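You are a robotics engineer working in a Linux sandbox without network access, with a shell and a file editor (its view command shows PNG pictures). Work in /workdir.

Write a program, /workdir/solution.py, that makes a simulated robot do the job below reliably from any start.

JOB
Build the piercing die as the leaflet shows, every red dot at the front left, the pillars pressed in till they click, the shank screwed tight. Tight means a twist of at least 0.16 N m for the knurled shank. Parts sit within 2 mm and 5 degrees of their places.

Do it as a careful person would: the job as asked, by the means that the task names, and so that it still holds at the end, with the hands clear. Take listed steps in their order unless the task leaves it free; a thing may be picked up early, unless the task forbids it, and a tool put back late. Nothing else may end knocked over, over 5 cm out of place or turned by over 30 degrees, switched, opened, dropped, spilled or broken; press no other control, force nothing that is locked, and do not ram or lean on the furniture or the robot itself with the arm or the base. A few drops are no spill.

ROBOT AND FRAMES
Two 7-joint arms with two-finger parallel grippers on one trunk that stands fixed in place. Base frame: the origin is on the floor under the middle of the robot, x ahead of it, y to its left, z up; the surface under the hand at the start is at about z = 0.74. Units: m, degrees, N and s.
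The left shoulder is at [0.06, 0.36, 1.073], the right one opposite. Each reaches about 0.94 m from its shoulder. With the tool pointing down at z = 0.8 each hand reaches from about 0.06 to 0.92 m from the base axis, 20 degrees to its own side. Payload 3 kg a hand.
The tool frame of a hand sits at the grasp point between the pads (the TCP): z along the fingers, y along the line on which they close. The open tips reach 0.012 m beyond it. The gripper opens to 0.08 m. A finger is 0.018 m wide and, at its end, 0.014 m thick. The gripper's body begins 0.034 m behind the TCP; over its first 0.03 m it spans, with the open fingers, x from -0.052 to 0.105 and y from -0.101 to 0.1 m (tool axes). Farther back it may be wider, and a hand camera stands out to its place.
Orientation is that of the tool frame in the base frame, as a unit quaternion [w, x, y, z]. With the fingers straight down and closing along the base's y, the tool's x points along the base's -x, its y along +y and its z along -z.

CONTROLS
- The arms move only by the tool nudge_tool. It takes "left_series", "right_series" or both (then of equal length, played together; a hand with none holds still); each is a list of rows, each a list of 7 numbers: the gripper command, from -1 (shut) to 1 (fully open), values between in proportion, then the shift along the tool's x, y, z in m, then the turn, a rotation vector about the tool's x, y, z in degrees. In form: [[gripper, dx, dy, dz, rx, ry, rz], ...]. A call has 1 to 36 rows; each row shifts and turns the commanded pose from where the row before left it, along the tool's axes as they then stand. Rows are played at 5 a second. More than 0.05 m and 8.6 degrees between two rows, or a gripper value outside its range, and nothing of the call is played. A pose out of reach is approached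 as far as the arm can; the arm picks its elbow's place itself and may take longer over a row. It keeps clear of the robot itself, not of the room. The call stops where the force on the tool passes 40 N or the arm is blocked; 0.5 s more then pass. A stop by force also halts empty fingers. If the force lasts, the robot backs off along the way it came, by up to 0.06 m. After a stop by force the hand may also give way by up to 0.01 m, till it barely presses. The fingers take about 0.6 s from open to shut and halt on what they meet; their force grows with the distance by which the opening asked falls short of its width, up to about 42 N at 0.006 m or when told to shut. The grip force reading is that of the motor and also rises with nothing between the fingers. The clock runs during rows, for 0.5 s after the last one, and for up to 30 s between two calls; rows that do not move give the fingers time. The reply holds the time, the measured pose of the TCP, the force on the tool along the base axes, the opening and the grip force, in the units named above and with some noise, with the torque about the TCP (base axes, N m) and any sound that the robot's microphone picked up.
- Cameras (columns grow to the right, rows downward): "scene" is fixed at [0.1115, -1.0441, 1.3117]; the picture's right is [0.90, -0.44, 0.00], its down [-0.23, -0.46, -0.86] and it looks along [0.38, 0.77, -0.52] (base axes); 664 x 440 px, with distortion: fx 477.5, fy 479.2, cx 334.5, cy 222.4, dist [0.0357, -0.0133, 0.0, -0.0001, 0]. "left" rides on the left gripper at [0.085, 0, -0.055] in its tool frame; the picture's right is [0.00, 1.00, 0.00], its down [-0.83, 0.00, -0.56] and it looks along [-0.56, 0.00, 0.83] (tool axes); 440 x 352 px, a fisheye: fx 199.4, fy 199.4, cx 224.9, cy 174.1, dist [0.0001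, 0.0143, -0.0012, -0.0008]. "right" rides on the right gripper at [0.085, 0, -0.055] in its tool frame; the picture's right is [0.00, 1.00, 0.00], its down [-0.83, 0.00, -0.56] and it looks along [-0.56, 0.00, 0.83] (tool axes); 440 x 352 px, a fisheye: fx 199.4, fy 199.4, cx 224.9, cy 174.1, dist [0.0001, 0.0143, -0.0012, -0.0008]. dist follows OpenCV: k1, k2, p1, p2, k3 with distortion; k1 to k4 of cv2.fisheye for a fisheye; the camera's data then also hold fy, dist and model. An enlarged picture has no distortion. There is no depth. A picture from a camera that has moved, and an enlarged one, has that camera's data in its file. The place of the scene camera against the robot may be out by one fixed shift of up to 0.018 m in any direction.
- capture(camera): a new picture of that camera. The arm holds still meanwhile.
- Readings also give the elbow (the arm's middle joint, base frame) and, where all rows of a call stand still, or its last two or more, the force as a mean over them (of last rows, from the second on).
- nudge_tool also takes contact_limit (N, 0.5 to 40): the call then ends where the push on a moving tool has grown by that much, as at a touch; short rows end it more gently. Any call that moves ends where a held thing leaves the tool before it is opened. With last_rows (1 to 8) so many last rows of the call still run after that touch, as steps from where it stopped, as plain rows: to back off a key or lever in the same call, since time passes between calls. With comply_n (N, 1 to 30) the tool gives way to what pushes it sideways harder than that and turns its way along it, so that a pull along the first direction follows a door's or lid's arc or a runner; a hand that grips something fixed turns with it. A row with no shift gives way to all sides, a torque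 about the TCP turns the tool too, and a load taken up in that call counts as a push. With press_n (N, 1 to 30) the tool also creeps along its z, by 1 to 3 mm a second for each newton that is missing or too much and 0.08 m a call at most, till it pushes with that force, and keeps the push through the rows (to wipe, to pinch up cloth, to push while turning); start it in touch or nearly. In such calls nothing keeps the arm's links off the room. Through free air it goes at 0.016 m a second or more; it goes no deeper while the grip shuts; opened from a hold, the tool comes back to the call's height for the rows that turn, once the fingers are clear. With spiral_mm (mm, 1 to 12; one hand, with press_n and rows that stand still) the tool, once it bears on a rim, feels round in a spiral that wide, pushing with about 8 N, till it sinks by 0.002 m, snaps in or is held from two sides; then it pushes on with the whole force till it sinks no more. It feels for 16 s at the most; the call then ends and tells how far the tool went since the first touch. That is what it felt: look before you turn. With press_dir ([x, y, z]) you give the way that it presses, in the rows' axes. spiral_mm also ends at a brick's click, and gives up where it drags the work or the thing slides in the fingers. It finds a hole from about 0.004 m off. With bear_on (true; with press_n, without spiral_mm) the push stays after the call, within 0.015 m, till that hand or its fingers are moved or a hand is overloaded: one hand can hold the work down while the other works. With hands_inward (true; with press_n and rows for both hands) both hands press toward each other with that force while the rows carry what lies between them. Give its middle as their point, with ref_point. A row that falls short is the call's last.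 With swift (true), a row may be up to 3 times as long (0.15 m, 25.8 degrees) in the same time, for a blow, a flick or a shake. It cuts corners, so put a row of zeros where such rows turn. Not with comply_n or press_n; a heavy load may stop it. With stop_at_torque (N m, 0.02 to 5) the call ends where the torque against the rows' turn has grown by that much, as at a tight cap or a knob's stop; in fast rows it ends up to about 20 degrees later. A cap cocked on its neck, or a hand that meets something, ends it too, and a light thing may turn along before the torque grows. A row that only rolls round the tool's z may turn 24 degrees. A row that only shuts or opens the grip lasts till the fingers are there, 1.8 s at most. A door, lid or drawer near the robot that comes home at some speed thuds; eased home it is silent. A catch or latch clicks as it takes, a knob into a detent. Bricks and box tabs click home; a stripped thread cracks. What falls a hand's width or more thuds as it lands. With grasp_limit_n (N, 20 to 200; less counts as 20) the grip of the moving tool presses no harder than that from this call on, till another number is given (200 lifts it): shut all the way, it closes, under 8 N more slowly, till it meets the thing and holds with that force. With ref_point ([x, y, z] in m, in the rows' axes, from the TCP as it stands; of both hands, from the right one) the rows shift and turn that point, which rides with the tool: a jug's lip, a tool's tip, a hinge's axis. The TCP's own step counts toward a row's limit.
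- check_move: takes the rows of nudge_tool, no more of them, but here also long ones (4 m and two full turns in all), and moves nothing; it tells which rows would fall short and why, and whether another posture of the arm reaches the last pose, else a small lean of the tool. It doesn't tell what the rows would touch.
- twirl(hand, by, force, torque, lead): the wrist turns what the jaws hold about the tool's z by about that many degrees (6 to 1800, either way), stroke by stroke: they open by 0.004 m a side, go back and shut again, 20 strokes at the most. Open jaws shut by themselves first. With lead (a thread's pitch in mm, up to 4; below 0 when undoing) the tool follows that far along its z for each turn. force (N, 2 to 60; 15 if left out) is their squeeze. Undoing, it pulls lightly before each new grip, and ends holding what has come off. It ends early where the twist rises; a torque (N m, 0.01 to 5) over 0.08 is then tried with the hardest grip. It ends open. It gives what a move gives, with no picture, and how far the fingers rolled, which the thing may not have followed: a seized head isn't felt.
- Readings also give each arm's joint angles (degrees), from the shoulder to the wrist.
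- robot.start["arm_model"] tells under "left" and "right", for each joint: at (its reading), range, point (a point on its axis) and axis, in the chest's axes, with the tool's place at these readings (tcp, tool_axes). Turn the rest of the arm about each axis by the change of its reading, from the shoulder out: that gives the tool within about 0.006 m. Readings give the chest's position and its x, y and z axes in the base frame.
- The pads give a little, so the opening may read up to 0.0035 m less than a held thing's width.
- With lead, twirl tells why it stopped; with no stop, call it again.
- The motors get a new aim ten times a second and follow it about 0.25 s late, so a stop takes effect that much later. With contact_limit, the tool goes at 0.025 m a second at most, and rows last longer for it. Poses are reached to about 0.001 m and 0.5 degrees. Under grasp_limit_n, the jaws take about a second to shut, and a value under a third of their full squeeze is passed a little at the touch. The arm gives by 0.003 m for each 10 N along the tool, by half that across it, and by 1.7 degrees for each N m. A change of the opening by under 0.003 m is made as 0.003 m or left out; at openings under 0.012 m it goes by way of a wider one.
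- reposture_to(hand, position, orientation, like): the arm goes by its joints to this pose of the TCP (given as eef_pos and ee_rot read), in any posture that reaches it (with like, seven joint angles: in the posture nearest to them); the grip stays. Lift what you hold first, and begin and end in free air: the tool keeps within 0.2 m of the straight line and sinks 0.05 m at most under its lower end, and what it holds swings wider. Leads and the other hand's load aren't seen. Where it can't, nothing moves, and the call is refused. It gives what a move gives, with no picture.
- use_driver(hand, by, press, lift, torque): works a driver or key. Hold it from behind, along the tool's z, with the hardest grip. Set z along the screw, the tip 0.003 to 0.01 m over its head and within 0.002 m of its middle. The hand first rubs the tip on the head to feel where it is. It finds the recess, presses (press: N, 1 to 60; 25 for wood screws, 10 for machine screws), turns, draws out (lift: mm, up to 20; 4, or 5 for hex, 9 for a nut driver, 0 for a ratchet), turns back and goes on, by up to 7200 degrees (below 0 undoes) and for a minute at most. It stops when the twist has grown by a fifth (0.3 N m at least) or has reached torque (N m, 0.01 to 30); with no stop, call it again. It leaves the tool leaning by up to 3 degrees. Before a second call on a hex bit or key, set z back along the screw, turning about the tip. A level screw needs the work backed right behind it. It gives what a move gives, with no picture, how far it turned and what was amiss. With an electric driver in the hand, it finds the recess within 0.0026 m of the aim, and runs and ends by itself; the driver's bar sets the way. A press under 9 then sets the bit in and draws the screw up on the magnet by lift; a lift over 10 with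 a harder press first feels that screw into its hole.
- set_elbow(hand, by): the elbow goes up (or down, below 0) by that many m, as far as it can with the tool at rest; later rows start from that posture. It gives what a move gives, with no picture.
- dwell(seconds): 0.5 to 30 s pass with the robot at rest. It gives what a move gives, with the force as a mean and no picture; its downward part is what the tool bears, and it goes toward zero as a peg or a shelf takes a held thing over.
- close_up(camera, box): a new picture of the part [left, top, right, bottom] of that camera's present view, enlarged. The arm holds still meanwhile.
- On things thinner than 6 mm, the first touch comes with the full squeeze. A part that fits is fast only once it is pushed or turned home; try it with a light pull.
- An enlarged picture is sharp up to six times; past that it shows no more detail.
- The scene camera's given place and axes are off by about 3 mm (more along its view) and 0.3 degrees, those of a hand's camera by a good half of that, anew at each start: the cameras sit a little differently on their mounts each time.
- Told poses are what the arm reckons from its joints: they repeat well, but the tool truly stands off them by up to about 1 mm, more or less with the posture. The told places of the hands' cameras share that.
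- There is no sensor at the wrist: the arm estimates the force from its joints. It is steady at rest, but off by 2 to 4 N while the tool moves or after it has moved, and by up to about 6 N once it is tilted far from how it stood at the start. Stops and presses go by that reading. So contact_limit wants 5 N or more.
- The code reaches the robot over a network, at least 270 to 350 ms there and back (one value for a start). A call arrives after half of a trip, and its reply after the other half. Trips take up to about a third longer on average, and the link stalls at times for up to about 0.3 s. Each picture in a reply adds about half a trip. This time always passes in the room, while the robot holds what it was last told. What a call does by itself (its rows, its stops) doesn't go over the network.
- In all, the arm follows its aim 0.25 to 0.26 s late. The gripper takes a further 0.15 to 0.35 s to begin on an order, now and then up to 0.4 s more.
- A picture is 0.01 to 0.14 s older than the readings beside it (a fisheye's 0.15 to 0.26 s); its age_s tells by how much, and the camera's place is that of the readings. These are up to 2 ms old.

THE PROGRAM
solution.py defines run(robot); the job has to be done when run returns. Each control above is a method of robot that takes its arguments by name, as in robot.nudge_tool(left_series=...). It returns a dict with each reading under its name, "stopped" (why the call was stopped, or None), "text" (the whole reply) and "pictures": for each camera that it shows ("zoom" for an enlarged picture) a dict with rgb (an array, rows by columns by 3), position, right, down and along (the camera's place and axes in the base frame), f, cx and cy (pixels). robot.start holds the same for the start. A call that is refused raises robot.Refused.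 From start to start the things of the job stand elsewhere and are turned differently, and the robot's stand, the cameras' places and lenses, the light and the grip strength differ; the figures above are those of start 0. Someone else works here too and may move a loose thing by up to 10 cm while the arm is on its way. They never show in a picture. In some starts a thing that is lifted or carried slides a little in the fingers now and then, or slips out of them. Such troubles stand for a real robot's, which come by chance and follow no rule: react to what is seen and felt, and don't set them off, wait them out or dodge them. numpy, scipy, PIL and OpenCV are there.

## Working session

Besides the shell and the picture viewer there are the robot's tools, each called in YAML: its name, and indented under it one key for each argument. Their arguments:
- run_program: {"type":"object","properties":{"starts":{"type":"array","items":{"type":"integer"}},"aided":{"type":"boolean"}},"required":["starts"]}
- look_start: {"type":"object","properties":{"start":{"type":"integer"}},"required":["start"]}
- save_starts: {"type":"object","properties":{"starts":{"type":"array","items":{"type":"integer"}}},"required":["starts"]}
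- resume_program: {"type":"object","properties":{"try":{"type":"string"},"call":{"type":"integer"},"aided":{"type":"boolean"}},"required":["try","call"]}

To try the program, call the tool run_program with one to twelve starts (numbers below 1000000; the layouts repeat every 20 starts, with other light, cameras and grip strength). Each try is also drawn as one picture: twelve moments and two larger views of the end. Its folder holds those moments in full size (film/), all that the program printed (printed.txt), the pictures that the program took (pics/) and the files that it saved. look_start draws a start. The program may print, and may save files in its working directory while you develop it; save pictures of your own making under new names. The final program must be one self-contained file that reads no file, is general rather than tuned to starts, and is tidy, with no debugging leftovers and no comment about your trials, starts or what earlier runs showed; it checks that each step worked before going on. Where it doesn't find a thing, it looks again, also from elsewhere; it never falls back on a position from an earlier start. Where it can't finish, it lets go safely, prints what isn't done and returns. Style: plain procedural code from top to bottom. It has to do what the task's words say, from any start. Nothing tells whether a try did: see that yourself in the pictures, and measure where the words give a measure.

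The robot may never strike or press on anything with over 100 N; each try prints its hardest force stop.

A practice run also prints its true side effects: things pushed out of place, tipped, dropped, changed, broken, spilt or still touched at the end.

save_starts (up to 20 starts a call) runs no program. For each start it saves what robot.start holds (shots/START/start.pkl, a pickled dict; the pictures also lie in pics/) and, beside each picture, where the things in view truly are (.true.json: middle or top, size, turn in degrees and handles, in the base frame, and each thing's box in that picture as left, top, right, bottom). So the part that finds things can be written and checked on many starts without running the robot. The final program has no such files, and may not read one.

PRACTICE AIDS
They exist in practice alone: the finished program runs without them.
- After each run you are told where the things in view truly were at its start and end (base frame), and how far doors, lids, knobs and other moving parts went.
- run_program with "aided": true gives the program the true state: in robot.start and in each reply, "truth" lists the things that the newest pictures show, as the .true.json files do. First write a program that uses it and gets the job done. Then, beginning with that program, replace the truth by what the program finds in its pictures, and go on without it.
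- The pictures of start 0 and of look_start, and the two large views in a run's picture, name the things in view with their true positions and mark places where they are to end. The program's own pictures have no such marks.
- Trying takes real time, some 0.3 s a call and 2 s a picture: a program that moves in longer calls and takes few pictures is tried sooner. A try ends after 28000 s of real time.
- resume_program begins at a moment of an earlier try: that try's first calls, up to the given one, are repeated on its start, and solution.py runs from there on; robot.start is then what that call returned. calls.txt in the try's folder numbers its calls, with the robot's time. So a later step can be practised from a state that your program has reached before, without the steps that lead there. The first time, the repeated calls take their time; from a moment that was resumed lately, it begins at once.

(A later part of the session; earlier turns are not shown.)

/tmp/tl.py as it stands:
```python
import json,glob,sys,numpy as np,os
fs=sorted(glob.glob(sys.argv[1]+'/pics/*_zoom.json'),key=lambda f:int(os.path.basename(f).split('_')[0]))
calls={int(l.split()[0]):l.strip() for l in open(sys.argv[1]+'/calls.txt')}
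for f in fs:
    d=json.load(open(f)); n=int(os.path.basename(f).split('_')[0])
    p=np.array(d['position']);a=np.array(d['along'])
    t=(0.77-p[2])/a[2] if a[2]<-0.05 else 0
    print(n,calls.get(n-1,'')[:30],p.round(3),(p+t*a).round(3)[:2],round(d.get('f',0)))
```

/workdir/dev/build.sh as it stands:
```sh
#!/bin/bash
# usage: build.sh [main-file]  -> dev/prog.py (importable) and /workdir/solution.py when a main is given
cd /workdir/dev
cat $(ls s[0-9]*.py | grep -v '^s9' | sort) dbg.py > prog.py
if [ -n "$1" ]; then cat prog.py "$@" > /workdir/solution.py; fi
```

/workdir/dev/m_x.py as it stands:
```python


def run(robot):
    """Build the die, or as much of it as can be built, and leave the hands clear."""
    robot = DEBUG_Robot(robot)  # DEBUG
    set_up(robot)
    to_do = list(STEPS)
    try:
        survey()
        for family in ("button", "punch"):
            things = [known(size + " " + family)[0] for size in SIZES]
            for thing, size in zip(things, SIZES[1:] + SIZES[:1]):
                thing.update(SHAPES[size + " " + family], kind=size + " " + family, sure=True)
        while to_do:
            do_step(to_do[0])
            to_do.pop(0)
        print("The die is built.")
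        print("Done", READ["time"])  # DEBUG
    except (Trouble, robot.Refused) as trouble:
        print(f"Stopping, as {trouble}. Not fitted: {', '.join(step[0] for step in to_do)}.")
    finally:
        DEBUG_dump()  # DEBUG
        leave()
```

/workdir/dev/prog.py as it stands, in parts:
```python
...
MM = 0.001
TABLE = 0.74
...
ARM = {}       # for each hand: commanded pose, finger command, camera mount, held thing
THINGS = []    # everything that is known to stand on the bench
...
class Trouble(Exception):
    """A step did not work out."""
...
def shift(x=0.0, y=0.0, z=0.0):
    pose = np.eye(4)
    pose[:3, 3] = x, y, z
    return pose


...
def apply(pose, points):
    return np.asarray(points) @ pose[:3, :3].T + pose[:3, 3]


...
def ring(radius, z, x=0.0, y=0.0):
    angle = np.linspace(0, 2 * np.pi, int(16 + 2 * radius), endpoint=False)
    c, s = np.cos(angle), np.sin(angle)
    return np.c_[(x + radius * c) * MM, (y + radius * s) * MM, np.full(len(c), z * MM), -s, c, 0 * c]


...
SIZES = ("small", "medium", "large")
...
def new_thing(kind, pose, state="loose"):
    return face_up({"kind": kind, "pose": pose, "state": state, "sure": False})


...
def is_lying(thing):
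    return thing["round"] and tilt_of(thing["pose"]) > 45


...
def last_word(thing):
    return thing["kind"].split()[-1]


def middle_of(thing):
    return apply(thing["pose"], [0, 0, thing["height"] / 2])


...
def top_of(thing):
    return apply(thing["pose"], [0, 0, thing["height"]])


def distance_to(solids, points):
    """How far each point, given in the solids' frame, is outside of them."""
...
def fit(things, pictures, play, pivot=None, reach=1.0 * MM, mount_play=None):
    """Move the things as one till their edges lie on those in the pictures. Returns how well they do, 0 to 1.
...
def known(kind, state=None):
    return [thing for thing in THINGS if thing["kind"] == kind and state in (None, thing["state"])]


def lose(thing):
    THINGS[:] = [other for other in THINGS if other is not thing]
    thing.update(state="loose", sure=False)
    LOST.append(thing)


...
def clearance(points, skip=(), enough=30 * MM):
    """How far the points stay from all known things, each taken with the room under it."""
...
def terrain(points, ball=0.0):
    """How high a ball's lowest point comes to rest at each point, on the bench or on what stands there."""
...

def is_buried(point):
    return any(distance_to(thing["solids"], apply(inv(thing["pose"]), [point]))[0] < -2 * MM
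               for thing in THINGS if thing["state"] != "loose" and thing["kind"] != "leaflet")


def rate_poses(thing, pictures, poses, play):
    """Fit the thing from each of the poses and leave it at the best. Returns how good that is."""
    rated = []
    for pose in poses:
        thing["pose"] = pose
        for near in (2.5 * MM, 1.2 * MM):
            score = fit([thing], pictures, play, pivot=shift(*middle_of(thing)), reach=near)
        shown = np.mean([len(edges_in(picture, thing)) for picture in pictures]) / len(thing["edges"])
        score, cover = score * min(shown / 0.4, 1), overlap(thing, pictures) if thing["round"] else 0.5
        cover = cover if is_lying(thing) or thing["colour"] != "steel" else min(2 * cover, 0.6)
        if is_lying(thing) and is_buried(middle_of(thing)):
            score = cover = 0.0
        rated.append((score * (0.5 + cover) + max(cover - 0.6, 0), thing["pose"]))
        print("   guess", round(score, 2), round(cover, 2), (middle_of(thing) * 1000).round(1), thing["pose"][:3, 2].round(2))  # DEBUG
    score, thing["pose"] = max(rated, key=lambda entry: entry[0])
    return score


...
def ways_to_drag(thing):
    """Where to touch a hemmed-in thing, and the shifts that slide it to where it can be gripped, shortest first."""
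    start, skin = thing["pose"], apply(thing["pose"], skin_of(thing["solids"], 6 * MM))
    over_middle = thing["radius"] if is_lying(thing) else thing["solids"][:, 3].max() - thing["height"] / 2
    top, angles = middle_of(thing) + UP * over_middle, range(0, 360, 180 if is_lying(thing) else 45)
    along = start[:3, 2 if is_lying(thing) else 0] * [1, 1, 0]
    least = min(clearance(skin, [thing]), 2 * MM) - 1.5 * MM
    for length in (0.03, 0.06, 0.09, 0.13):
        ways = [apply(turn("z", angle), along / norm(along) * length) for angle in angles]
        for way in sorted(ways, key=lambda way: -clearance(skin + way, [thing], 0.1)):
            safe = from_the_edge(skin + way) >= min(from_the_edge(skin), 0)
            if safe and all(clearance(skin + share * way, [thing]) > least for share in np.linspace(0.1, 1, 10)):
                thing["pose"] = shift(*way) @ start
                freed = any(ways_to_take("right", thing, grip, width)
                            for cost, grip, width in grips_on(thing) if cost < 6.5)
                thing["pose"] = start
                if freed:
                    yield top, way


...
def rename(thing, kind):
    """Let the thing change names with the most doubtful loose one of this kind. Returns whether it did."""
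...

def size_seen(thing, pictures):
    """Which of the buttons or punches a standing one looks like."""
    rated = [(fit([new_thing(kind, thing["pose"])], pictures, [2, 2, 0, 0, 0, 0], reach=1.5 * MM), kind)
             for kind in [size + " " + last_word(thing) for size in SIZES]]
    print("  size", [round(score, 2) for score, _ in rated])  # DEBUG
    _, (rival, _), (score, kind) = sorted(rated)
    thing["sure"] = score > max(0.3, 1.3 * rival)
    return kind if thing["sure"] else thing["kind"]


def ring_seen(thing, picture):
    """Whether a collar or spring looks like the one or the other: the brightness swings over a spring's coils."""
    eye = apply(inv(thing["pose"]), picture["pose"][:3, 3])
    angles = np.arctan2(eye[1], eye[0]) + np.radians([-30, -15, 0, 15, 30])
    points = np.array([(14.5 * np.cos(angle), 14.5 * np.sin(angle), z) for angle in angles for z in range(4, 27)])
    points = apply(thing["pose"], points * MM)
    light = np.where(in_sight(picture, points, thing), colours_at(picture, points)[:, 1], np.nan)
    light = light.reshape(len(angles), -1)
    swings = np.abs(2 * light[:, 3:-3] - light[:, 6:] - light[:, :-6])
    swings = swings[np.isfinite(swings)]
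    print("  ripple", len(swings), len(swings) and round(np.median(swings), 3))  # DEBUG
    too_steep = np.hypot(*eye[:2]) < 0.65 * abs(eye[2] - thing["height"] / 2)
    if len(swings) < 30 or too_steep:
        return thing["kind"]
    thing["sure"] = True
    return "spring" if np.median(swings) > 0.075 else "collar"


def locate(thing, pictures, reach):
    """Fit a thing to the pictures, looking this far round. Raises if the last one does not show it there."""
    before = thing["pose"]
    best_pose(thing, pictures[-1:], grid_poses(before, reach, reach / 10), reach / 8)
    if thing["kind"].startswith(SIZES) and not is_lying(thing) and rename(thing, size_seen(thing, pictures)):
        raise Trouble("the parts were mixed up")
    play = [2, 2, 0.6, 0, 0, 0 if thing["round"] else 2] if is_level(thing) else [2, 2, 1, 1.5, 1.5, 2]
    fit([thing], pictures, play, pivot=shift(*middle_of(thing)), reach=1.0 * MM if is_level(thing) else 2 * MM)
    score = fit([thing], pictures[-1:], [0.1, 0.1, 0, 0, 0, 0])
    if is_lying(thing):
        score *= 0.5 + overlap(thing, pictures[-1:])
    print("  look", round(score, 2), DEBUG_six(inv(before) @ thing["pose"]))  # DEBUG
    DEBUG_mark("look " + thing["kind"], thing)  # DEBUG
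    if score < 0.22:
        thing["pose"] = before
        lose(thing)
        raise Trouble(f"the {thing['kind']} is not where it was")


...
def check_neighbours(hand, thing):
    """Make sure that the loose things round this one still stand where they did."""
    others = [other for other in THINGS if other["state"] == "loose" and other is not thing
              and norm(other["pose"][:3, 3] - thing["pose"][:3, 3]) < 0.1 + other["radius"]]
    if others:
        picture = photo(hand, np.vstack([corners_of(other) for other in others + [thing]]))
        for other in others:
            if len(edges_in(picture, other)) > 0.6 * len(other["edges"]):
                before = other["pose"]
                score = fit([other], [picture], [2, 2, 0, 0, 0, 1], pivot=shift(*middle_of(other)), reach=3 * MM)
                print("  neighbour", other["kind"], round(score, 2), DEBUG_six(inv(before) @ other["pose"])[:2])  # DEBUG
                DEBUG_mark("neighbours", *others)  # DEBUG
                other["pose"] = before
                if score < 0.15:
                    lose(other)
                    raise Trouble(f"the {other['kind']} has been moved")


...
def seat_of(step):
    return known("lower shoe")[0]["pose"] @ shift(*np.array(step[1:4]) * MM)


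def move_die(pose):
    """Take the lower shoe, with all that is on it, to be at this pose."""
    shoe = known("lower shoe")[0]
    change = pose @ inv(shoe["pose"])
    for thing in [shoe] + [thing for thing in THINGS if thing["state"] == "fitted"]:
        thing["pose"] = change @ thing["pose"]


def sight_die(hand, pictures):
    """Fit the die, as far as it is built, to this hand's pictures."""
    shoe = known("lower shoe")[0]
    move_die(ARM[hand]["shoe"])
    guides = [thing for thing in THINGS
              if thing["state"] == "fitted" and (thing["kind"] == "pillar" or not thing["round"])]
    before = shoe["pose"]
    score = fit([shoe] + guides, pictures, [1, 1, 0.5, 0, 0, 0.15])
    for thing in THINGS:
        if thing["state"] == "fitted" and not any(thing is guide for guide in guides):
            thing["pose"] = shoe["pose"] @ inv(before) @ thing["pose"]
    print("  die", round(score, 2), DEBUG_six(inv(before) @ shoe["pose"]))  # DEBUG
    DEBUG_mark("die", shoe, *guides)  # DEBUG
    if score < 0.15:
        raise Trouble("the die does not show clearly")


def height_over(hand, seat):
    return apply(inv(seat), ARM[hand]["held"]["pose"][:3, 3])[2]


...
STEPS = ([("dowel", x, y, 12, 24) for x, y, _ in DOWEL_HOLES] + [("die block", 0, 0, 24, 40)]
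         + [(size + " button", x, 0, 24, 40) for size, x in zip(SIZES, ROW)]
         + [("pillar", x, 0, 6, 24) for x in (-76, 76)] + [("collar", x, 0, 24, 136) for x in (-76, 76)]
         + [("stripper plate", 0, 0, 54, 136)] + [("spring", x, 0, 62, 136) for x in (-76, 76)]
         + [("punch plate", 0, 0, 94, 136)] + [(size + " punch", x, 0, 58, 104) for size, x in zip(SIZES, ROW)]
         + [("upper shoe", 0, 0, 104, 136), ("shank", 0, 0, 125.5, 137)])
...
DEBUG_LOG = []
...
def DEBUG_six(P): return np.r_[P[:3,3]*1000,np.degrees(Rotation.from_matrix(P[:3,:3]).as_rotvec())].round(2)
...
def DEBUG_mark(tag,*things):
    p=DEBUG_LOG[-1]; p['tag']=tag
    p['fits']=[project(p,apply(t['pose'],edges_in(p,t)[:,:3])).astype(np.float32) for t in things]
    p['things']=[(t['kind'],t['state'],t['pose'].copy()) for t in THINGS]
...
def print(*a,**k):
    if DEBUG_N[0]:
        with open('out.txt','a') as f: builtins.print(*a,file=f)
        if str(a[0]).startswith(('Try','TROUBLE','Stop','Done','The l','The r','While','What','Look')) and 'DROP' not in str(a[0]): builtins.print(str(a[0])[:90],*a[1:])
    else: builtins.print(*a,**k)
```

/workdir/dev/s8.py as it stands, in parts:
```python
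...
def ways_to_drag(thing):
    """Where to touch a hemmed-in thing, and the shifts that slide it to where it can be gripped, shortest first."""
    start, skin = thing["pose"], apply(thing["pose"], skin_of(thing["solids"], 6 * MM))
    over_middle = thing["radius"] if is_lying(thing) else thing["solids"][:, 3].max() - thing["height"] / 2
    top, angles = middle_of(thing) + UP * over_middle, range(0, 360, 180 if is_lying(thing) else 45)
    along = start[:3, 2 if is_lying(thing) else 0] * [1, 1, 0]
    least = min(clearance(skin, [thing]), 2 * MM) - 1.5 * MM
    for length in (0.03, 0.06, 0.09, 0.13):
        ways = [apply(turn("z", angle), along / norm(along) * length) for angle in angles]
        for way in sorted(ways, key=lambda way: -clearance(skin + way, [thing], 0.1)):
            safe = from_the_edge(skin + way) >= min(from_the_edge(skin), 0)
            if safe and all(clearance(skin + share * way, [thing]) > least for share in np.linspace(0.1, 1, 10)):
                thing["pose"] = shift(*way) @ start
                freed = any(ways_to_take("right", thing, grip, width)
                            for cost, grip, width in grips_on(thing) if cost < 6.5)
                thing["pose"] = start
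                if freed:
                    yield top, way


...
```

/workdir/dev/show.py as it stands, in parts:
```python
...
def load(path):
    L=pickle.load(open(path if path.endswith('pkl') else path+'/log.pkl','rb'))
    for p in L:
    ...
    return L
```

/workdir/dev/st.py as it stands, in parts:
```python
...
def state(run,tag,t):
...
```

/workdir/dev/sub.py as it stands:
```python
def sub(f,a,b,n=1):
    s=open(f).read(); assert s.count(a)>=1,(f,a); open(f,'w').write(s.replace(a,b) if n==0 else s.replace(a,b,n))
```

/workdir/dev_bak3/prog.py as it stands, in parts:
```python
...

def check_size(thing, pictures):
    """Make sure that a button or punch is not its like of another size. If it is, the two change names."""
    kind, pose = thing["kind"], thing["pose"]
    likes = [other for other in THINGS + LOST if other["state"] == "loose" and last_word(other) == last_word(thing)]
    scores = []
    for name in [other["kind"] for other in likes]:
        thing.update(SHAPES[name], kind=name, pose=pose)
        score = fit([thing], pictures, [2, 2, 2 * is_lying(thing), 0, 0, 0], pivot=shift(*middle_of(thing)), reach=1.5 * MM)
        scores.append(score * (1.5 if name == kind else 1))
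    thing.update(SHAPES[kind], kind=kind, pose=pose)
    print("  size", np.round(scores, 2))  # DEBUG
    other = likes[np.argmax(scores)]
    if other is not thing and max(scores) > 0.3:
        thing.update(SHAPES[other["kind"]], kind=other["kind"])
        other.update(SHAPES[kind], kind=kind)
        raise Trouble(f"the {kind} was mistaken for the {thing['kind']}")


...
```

```bash
cd /workdir; grep -v "^   guess" runs/041_start614/out.txt | grep -n -A75 "put ('pillar', -76" | cut -c1-230 | grep -v "   in "; cat dev/m_r.py
```

```text
161:put ('pillar', -76, 0, 6, 24) left -30 0.0 855.3 138
162-  hold 0.66 [-0.    0.    0.04 -0.    0.18  0.  ] 0.0179
163-  die 0.67 [-0.36 -0.01 -0.29  0.    0.   -0.1 ]
164-  hold 0.64 [-0.06  0.01  0.02 -0.02  0.02  0.  ] 0.0179
165-  die 0.63 [-0.42  0.01 -0.15  0.    0.   -0.13]
177-   end -1.5 [0.6 1.2 4.2] [ 0.9 -0.2  1.6]
178-      887.8 left {'press_n': 30, 'press_dir': [0.006957296031970633, -0.0027941141293862277, 0.9999718940841068]} err [ 1.  -0.8  2. ] [ 0.  -0.   0.1] F [-8.4, 7.6, 27.8] T [0.18, 0.04, 0.07] w 0.0179 q [ 24  43  15  89 -14  
179-  click True [0.99 0.02 0.48]
180-  short: idth: 0.0269 | left_grip_force: 0.0 | right_eef_pos: [0.3583, -0.6004, 1.0977] | right_force: [-0.1, -0.8, 0.4] | right_mean force: [-0.07, -0.71, 0.34] | right_torque: [0.03, -0.08, 0.02] | right_width: 0.0283 | righ
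181-  after pillar 0.57 [-0.31  0.34  1.5 ]
182-take pillar left cost 2.7 grip [  0.    0.  112.1] pitch -8 yaw -15 gap 36 t=896 pic 144
183-  look 0.6 [ 1.45 -1.74  0.18  0.    0.   -0.  ]
184-  look 0.57 [-0.18  0.6   0.47  0.    0.   -0.  ]
185-  hold 0.67 [-0.88  0.31  0.67  0.33  0.02 -0.05] 0.0179
186-put ('pillar', 76, 0, 6, 24) left -44 0.0 915.6 148
187-  hold 0.67 [-0.15  0.04  0.13 -0.06  0.24  0.01] 0.0179
188-  die 0.25 [-0.64 -1.1  -0.07  0.    0.   -0.04]
189-  hold 0.65 [-0.06 -0.01  0.02 -0.03  0.04  0.  ] 0.0179
190-  die 0.25 [-0.78 -0.88  0.05  0.    0.   -0.05]
202-   end -1.5 [ 0.2 -1.1  4.4] [0.2 0.3 1.3]
203-      951.7 left {'press_n': 30, 'press_dir': [0.14427458070462204, -0.004103803007953917, 0.9895291830781837]} err [ 1.3 -0.6  1.6] [ 0.3 -0.5  0.1] F [-4.6, 5.8, 27.7] T [0.33, 0.2, 0.06] w 0.0179 q [ 37  60  15  60 -16  53 
204-  click True [ 2.59 -1.13  0.16]
205-  short: h: 0.0269 | left_grip_force: 0.0 | right_eef_pos: [0.3582, -0.6005, 1.098] | right_force: [-0.7, -0.9, -0.2] | right_mean force: [-0.59, -0.92, -0.21] | right_torque: [-0.03, -0.28, -0.05] | right_width: 0.0283 | righ
206-  after pillar 0.46 [-0.73 -0.82  0.91]
207-take collar right cost 1.9 grip [ 0.  0. 22.] pitch -0 yaw 60 gap 48 t=960 pic 154
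208-  look 0.66 [ 3.4  -5.42 -0.58  0.    0.   -0.  ]
209-  look 0.6 [-0.11  0.06  0.32  0.    0.   -0.  ]
210-  ripple 85 0.016
211-  hold 0.65 [ 0.05  0.19 -0.4   0.11  0.28 -0.  ] 0.03
212-put ('collar', -76, 0, 24, 136) right 31 0.06 1010.4 158
213-  hold 0.62 [-0.01  0.01  0.01  0.07 -0.   -0.  ] 0.03
214-  die 0.64 [ 0.02  0.54  0.46  0.    0.   -0.18]
215-  hold 0.6 [ 0.01 -0.01 -0.    0.03 -0.   -0.  ] 0.03
216-  die 0.64 [ 0.04  0.37  0.39  0.    0.   -0.3 ]
232-   end 60.0 [-0.4  1.2  0.4] [ 0.4 -0.1 59.8]
233-  after collar 0.68 [ 0.59  0.02 -1.46]
234-take collar right cost 3.3 grip [ 0.   0.  22.1] pitch -8 yaw 45 gap 48 t=1059 pic 164
235-  look 0.61 [ 1.84 -2.78 -0.36  0.    0.   -0.  ]
236-  look 0.54 [-0.04  0.06  0.09  0.    0.   -0.  ]
def run(robot):
    DEBUG_restore(robot,*RES)
    try:
        for step in STEPS[FIRST:]: do_step(step)
        print("Done", READ["time"])
    except Trouble as e: print("TROUBLE",e)
    finally:
        DEBUG_dump()
    leave()
```

```bash
cd /workdir/dev; python3 - <<'E'
from sub import sub
s=open('s8b.py').read()
a=s.index('def sight_die(');b=s.index('def height_over(')
s=s[:a]+'''def fit_die(pictures, slack):
    """Fit the die, as far as it is built, to the pictures, looking this many mm round. Returns how well it does."""
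    shoe = known("lower shoe")[0]
    guides = [thing for thing in THINGS
              if thing["state"] == "fitted" and (thing["kind"] == "pillar" or not thing["round"])]
    before = shoe["pose"]
    score = fit([shoe] + guides, pictures, [slack, slack, 0.5, 0, 0, 0.15 * slack], reach=slack * MM)
    for thing in THINGS:
        if thing["state"] == "fitted" and not any(thing is guide for guide in guides):
            thing["pose"] = shoe["pose"] @ inv(before) @ thing["pose"]
    return score


def sight_die(hand, pictures):
    """Find the die in this hand's pictures: where it stood at first, or else near that, as it may have been pushed."""
    rated = []
    for slacks in ((1,), (3, 1), (7, 3, 1)):
        if all(score < 0.35 for score, _ in rated):
            move_die(ARM[hand]["shoe"])
            scores = [fit_die(pictures, slack) for slack in slacks]
            rated.append((scores[-1], known("lower shoe")[0]["pose"]))
    score, pose = max(rated, key=lambda entry: entry[0])
    move_die(pose)
    print("  die", round(score, 2), DEBUG_six(inv(ARM[hand]["shoe"]) @ pose), len(rated))  # DEBUG
    DEBUG_mark("die", known("lower shoe")[0])  # DEBUG
    if score < 0.2:
        raise Trouble("the die does not show clearly")


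'''+s[b:]
a=s.index('def size_seen(');b=s.index('def ring_seen(')
s=s[:a]+'''def check_size(thing, pictures):
    """Make sure that a standing button or punch is of the size that it was taken for."""
    if thing["kind"].startswith(SIZES) and not is_lying(thing):
        rated = [(fit([new_thing(kind, thing["pose"])], pictures, [2, 2, 0, 0, 0, 0], reach=1.5 * MM), kind)
                 for kind in [size + " " + last_word(thing) for size in SIZES]]
        print("  size", [round(score, 2) for score, _ in rated])  # DEBUG
        _, (rival, _), (score, kind) = sorted(rated)
        thing["sure"] = score > max(0.3, 1.3 * rival)
        if thing["sure"] and rename(thing, kind):
            raise Trouble("the parts were mixed up")


'''+s[b:]
open('s8b.py','w').write(s)
sub('s8b.py','''    if thing["kind"].startswith(SIZES) and not is_lying(thing) and rename(thing, size_seen(thing, pictures)):
        raise Trouble("the parts were mixed up")
''','''    check_size(thing, pictures)
''')
sub('s8b.py','''                if score < 0.15:
                    lose(other)
''','''                if score < 0.15:
                    check_size(other, [picture])
                    lose(other)
''')
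sub('s7b.py','''def is_buried(point):
    return any(distance_to(thing["solids"], apply(inv(thing["pose"]), [point]))[0] < -2 * MM
               for thing in THINGS if thing["state"] != "loose" and thing["kind"] != "leaflet")
''','''def is_buried(thing):
    """Whether a round part would lie inside another, or stand so deep in a hole that only the hole's rim shows."""
    if is_lying(thing):
        return any(distance_to(other["solids"], apply(inv(other["pose"]), [middle_of(thing)]))[0] < -2 * MM
                   for other in THINGS if other["state"] != "loose" and other["kind"] != "leaflet")
    low, high = sorted((thing["pose"][2, 3], top_of(thing)[2]))
    ground = terrain(apply(thing["pose"], ring(thing["radius"] / MM, 0)[:, :3])).min()
    return low < TABLE - 8 * MM or high < ground + 5 * MM
''')
sub('s7b.py','''        if is_lying(thing) and is_buried(middle_of(thing)):''','''        if thing["round"] and is_buried(thing):''')
sub('s8.py','''    least = min(clearance(skin, [thing]), 2 * MM) - 1.5 * MM
    for length in (0.03, 0.06, 0.09, 0.13):
''','''    least = np.clip(clearance(skin, [thing]), -5 * MM, 2 * MM) - 1.5 * MM
    for length in (0.03, 0.06, 0.09, 0.13):
''')
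E
./build.sh; cat tl.py; cat > t11.py <<'E'
from tl import *
import prog, time
for run,idx in (('047_start702',[266,268]),('041_start614',[149,151])):
    L=pickle.load(open(f'/workdir/runs/{run}/log.pkl','rb')); st=pickle.load(open(f'/workdir/runs/{run}/state.pkl','rb'))
    for h,a in st['arm'].items(): ARM[h]=dict(a)
    for i in idx:
        p=L[i]; p['rgb']=np.ascontiguousarray(cv2.imdecode(p['jpg'],1)[...,::-1])
        THINGS[:]=[new_thing(k,P,s) for k,s,P in p['things']]
        DEBUG_LOG.append(p); t=time.time()
        builtins.print(run,i,p.get('tag'),p['hand'])
        try: sight_die(p['hand'],[p])
        except Trouble as e: builtins.print(e)
        builtins.print(round(time.time()-t,2))
E
python3 t11.py
```

```text
import sys; sys.path.insert(0,'/workdir/dev')
from prog import *
import prog
from show import *
from data import *
def draw(p,things,sc=2,gamma=.7,all=False):
    im=cv2.resize((255*(p['rgb']/255.)**gamma).astype(np.uint8),None,fx=sc,fy=sc,interpolation=cv2.INTER_CUBIC)
    for t in things:
        e=edges_in(p,t)
        for u in (project(p,apply(t['pose'],e[:,:3]))+.5)*sc-.5:
            if abs(u).max()<5000: cv2.circle(im,(int(round(u[0])),int(round(u[1]))),1 if sc>1 else 0,(0,255,0),-1)
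    return im
CAM=inv(np.array(tool_pose([0,0,0])))@np.eye(4)
def old(p):
    told=camera_pose(p); s=p['state']; h=p['hand']
    w,x,y,z=s[h+'_ee_rot']; T=shift(*s[h+'_eef_pos']); T[:3,:3]=Rotation.from_quat([x,y,z,w]).as_matrix()
    return dict(rgb=p['rgb'],f=p['f'],centre=np.array([p['cx'],p['cy']])-.5,told=told,pose=told.copy(),tool=T,hand=h,width=0.08,tag=p['tag'])
def kind_of(n):
    return {'stop collar':'collar','pillar spring':'spring','upper die shoe':'upper shoe'}.get(n,n.replace('die button','button'))
def true_things(i):
    return [new_thing(kind_of(t['name']),standing(t['centre'][0],t['centre'][1],t['yaw'],t['foot_top_z'][0])) for t in truth(i)]
def six(P): return np.r_[P[:3,3]*1000,np.degrees(Rotation.from_matrix(P[:3,:3]).as_rotvec())].round(2)
class R0:
    def __init__(s,i): s.start=start(i)
def survey(i):
    L=load(f'/workdir/runs/00{7+i//10}_start{i}')
    for p in L: p['centre']=p['centre']-.5
    return L
def restore(run):
    i=int(run.split('start')[1]); set_up(R0(i%20)); S=pickle.load(open(f'/workdir/runs/{run}/state.pkl','rb'))
    for h in SIDE: ARM[h].update(S['arm'][h])
    THINGS[:]=[new_thing(k,P,s) for k,s,P in S['things']]
    return load('/workdir/runs/'+run)
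def marked(p,sc=1.0,g=.75):
    im=cv2.resize((255*(p['rgb']/255.)**g).astype(np.uint8),None,fx=sc,fy=sc,interpolation=cv2.INTER_CUBIC)
    for f in p.get('fits',[]):
        for u in (f+.5)*sc-.5:
            if abs(u).max()<5000: cv2.circle(im,(int(round(u[0])),int(round(u[1]))),1,(0,255,0),-1)
    return lab(im,f"{p['n']} {p.get('tag','')}")
047_start702 266 die right
  die 0.62 [-0.12  3.66  0.51  0.    0.   -0.88] 2
0.11
047_start702 268 die right
  die 0.62 [-0.41  3.61  0.38  0.    0.   -0.88] 2
0.11
041_start614 149 die left
  die 0.53 [-0.36 -2.36 -0.52  0.    0.   -0.09] 2
0.08
041_start614 151 die left
  die 0.52 [-0.53 -1.98 -0.52  0.    0.   -0.36] 2
0.07
```

```bash
cd /workdir/dev; python3 - <<'E'
from sub import sub
sub('s8.py','for share in np.linspace(0.1, 1, 10)):','for share in np.linspace(0, 1, 11)):')
E
./build.sh; cat > t12.py <<'E'
from tl import *
run='047_start702'
L=pickle.load(open(f'/workdir/runs/{run}/log.pkl','rb')); st=pickle.load(open(f'/workdir/runs/{run}/state.pkl','rb'))
for h,a in st['arm'].items(): ARM[h]=dict(a)
THINGS[:]=[new_thing(k,P,s) for k,s,P in L[72]['things']]
shoe=known('lower shoe')[0]
for name,t in [('ghost',new_thing('small punch',shift(.5756,-.166,.726))),('ghost2',new_thing('small button',shift(.5756,-.166,.754)))]+[(t['kind'],t) for t in THINGS if t['round'] and t['state']=='loose']:
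    builtins.print(name,is_buried(t),end='; ')
g=new_thing('small punch',shift(.5756,-.166,.726)); THINGS.append(g); builtins.print('\ndrag ghost',len(list(ways_to_drag(g))))
THINGS.pop()
# every round part in its seat, as the die grows
THINGS[:]=[shoe]
for s in STEPS:
    t=new_thing(s[0],seat_of(s),'fitted')
    if t['round']: builtins.print(s[0],is_buried(t),end='; ')
    THINGS.append(t)
E
python3 t12.py; ./build.sh m_x.py
```

```text
ghost True; ghost2 True; collar False; collar False; spring False; spring False; shank False; pillar False; pillar False; medium button False; small button False; large button False; small punch False; medium punch False; large punch False; 
drag ghost 0
dowel False; dowel False; small button False; medium button False; large button False; pillar False; pillar False; collar False; collar False; spring False; spring False; small punch False; medium punch False; large punch False; shank False; 
```

run_program:
  starts: [702,701,711,717]

```text
start 702: the program ran to its end; ended at 1754 s after 796 calls; force stops 0; side effects: none; picture: runs/048_start702/film.png
truly, at the start (base frame, m): dowel middle [0.615, 0.063, 0.775], turned -90.0 degrees; stop collar middle [0.499, -0.028, 0.755], turned 47.0 degrees; pillar spring middle [0.485, -0.665, 0.756], turned -176.0 degrees; dowel middle [0.615, 0.017, 0.775], turned -90.0 degrees; stop collar middle [0.555, -0.026, 0.755], turned 80.0 degrees; pillar spring middle [0.748, -0.453, 0.756], turned -142.0 degrees; small die button middle [0.722, -0.195, 0.753], turned 33.0 degrees; small punch middle [0.432, -0.23, 0.768], turned 118.0 degrees; medium die button middle [0.384, -0.177, 0.753], turned -134.0 degrees; medium punch middle [0.476, -0.25, 0.768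], turned -76.0 degrees; large die button middle [0.427, 0.037, 0.753], turned 87.0 degrees; large punch middle [0.68, -0.247, 0.768], turned -153.0 degrees; die block middle [0.733, 0.096, 0.748], turned 151.0 degrees; stripper plate middle [0.518, 0.313, 0.744], turned 85.0 degrees; punch plate middle [0.402, -0.492, 0.745], turned -63.0 degrees; upper die shoe middle [0.528, -0.434, 0.756], turned -83.0 degrees
truly, at the end (base frame, m): dowel middle [0.586, -0.236, 0.766], turned -16.0 degrees; stop collar middle [0.575, -0.114, 0.779], turned 76.0 degrees; dowel middle [0.56, -0.146, 0.766], turned -90.0 degrees; stop collar middle [0.575, -0.266, 0.779], turned 34.0 degrees; pillar spring middle [0.574, -0.266, 0.818], turned -142.0 degrees; small die button middle [0.575, -0.166, 0.777], turned 29.0 degrees; small punch middle [0.575, -0.166, 0.826], turned 147.0 degrees; medium die button middle [0.575, -0.19, 0.777], turned -165.0 degrees; medium punch middle [0.575, -0.19, 0.826], turned -2.0 degrees; large die button middle [0.575, -0.215, 0.777], turned 133.0 degrees; large punch middle [0.575, -0.215, 0.826], turned 146.0 degrees; die block middle [0.575, -0.19, 0.772], turned -90.0 degrees; stripper plate middle [0.575, -0.19, 0.798], turned -90.0 degrees; punch plate middle [0.575, -0.19, 0.839], turned -90.0 degrees; upper die shoe middle [0.575, -0.19, 0.86], turned -90.0 degrees; guide pillar middle [0.575, -0.266, 0.811], turned -121.0 degrees
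What was taken for the small button is the large button.
Trying again, as the parts were mixed up.
What was taken for the small button is the medium button.
Trying again, as the parts were mixed up.
What was taken for the small punch is the large punch.
Trying again, as the parts were mixed up.
Trying again, as the pillar slipped out of the right hand.
What was taken for the small punch is the medium punch.
Trying again, as the parts were mixed up.
Done 1744.4

start 701: the program ran to its end; ended at 1384 s after 645 calls; force stops 0; side effects: none; picture: runs/048_start701/film.png
truly, at the start (base frame, m): dowel middle [0.615, 0.063, 0.775], turned -90.0 degrees; stop collar middle [0.7, -0.014, 0.755], turned -149.0 degrees; pillar spring middle [0.703, -0.68, 0.756], turned 122.0 degrees; dowel middle [0.615, 0.017, 0.775], turned -90.0 degrees; stop collar middle [0.612, 0.343, 0.755], turned 58.0 degrees; pillar spring middle [0.792, -0.473, 0.756], turned 80.0 degrees; small die button middle [0.473, -0.171, 0.753], turned 93.0 degrees; small punch middle [0.681, -0.062, 0.768], turned -172.0 degrees; medium die button middle [0.37, -0.497, 0.753], turned 87.0 degrees; medium punch middle [0.676, -0.155, 0.768], turned -177.0 degrees; large die button middle [0.45, -0.215, 0.753], turned -49.0 degrees; large punch middle [0.367, -0.446, 0.768], turned 114.0 degrees; die block middle [0.546, 0.039, 0.748], turned 93.0 degrees; stripper plate middle [0.415, -0.034, 0.744], turned -98.0 degrees; punch plate middle [0.425, -0.463, 0.745], turned -92.0 degrees; upper die shoe middle [0.51, -0.425, 0.756], turned -98.0 degrees
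truly, at the end (base frame, m): dowel middle [0.586, -0.236, 0.766], turned -15.0 degrees; stop collar middle [0.7, -0.014, 0.755], turned -149.0 degrees; pillar spring middle [0.703, -0.68, 0.756], turned 122.0 degrees; dowel middle [0.56, -0.146, 0.766], turned -91.0 degrees; stop collar middle [0.612, 0.343, 0.755], turned 58.0 degrees; pillar spring middle [0.792, -0.473, 0.756], turned 80.0 degrees; small die button middle [0.473, -0.171, 0.753], turned 93.0 degrees; small punch middle [0.681, -0.062, 0.768], turned -172.0 degrees; medium die button middle [0.37, -0.497, 0.753], turned 87.0 degrees; medium punch middle [0.676, -0.155, 0.768], turned -177.0 degrees; large die button middle [0.45, -0.215, 0.753], turned -49.0 degrees; large punch middle [0.367, -0.446, 0.768], turned 114.0 degrees; die block middle [0.575, -0.19, 0.772], turned -90.0 degrees; stripper plate middle [0.415, -0.034, 0.744], turned -98.0 degrees; punch plate middle [0.425, -0.463, 0.745], turned -92.0 degrees; upper die shoe middle [0.51, -0.425, 0.756], turned -98.0 degrees
Trying again, as the small button is not where it was.
Stopping, as the small button could not be brought to its place. Not fitted: small button,

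start 711: the program ran to its end; ended at 3108 s after 1199 calls; force stops 0; side effects: none; picture: runs/048_start711/film.png
truly, at the start (base frame, m): dowel middle [0.565, 0.113, 0.775], turned -90.0 degrees; stop collar middle [0.452, 0.053, 0.755], turned -72.0 degrees; pillar spring middle [0.74, -0.501, 0.756], turned -92.0 degrees; dowel middle [0.565, 0.067, 0.775], turned -90.0 degrees; stop collar middle [0.648, 0.097, 0.755], turned 23.0 degrees; pillar spring middle [0.376, -0.223, 0.756], turned -85.0 degrees; small die button middle [0.437, 0.009, 0.753], turned -8.0 degrees; small punch middle [0.637, -0.297, 0.768], turned -5.0 degrees; medium die button middle [0.643, -0.06, 0.753], turned 15.0 degrees; medium punch middle [0.416, -0.574, 0.768], turned -31.0 degrees; large die button middle [0.345, -0.104, 0.753], turned -177.0 degrees; large punch middle [0.478, -0.535, 0.768], turned 104.0 degrees; die block middle [0.669, 0.344, 0.748], turned -91.0 degrees; stripper plate middle [0.396, 0.259, 0.744], turned 71.0 degrees; punch plate middle [0.305, -0.379, 0.745], turned 92.0 degrees; upper die shoe middle [0.438, -0.364, 0.756], turned -92.0 degrees
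truly, at the end (base frame, m): dowel middle [0.536, -0.185, 0.766], turned -15.0 degrees; stop collar middle [0.525, -0.064, 0.779], turned -87.0 degrees; pillar spring middle [0.525, -0.065, 0.818], turned -45.0 degrees; dowel middle [0.51, -0.095, 0.766], turned -105.0 degrees; stop collar middle [0.525, -0.216, 0.779], turned 0.0 degrees; pillar spring middle [0.524, -0.215, 0.818], turned -70.0 degrees; small die button middle [0.525, -0.115, 0.777], turned -21.0 degrees; small punch middle [0.525, -0.116, 0.826], turned 39.0 degrees; medium die button middle [0.525, -0.139, 0.777], turned 75.0 degrees; medium punch middle [0.525, -0.139, 0.826], turned 90.0 degrees; large die button middle [0.525, -0.164, 0.777], turned -133.0 degrees; large punch middle [0.55, -0.281, 0.748], turned 118.0 degrees; die block middle [0.525, -0.139, 0.772], turned -90.0 degrees; stripper plate middle [0.526, -0.14, 0.798], turned -90.0 degrees; punch plate middle [0.525, -0.139, 0.839], turned -90.0 degrees; upper die shoe middle [0.438, -0.364, 0.756], turned -92.0 degrees
What was taken for the small button is the large button.
Trying again, as the parts were mixed up.
What was taken for the small button is the medium button.
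Trying again, as the parts were mixed up.
Trying again, as the collar slipped out of the right hand.
Trying again, as the left hand was stopped on its way: it fell short.
What was taken for the small punch is the large punch.
Trying again, as the parts were mixed up.
What was taken for the small punch is the medium punch.
Trying again, as the parts were mixed up.
Trying again, as the large punch slipped out of the right hand.
Stopping, as the large punch could not be brought to its place. Not fitted: large punch, u

start 717: the program ran to its end; ended at 1599 s after 750 calls; force stops 0; side effects: none; picture: runs/048_start717/film.png
truly, at the start (base frame, m): dowel middle [0.615, 0.163, 0.775], turned -90.0 degrees; stop collar middle [0.691, 0.203, 0.755], turned 145.0 degrees; pillar spring middle [0.685, -0.564, 0.756], turned 67.0 degrees; dowel middle [0.615, 0.117, 0.775], turned -90.0 degrees; stop collar middle [0.753, 0.339, 0.755], turned 22.0 degrees; pillar spring middle [0.762, -0.433, 0.756], turned -140.0 degrees; small die button middle [0.716, 0.075, 0.753], turned 93.0 degrees; small punch middle [0.669, -0.18, 0.768], turned 129.0 degrees; medium die button middle [0.374, -0.022, 0.753], turned -29.0 degrees; medium punch middle [0.696, -0.232, 0.768], turned -92.0 degrees; large die button middle [0.482, -0.004, 0.753], turned 111.0 degrees; large punch middle [0.687, -0.442, 0.768], turned 25.0 degrees; die block middle [0.526, 0.099, 0.748], turned 47.0 degrees; stripper plate middle [0.528, 0.278, 0.744], turned -93.0 degrees; punch plate middle [0.442, -0.284, 0.745], turned 171.0 degrees; upper die shoe middle [0.461, -0.581, 0.756], turned 53.0 degrees
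truly, at the end (base frame, m): dowel middle [0.586, -0.136, 0.766], turned 2.0 degrees; stop collar middle [0.575, -0.014, 0.779], turned 131.0 degrees; pillar spring middle [0.575, -0.166, 0.818], turned 112.0 degrees; dowel middle [0.56, -0.046, 0.766], turned -105.0 degrees; stop collar middle [0.575, -0.166, 0.779], turned -24.0 degrees; pillar spring middle [0.574, -0.014, 0.818], turned -97.0 degrees; small punch middle [0.575, -0.066, 0.825], turned 38.0 degrees; medium die button middle [0.575, -0.09, 0.777], turned 16.0 degrees; medium punch middle [0.575, -0.09, 0.825], turned -17.0 degrees; large die button middle [0.575, -0.115, 0.777], turned -174.0 degrees; large punch middle [0.575, -0.115, 0.825], turned 114.0 degrees; die block middle [0.575, -0.09, 0.772], turned -90.0 degrees; stripper plate middle [0.575, -0.09, 0.798], turned -90.0 degrees; punch plate middle [0.575, -0.09, 0.839], turned -90.0 degrees; upper die shoe middle [0.575, -0.09, 0.86], turned -90.0 degrees; guide pillar middle [0.575, -0.166, 0.811], turned -121.0 degrees
What was taken for the small button is the large button.
Trying again, as the parts were mixed up.
What was taken for the small button is the medium button.
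Trying again, as the parts were mixed up.
What was taken for the small punch is the large punch.
Trying again, as the parts were mixed up.
Trying again, as the punch plate is not where it was.
What was taken for the small punch is the medium punch.
Trying again, as the parts were mixed up.
Done 1589.3
```

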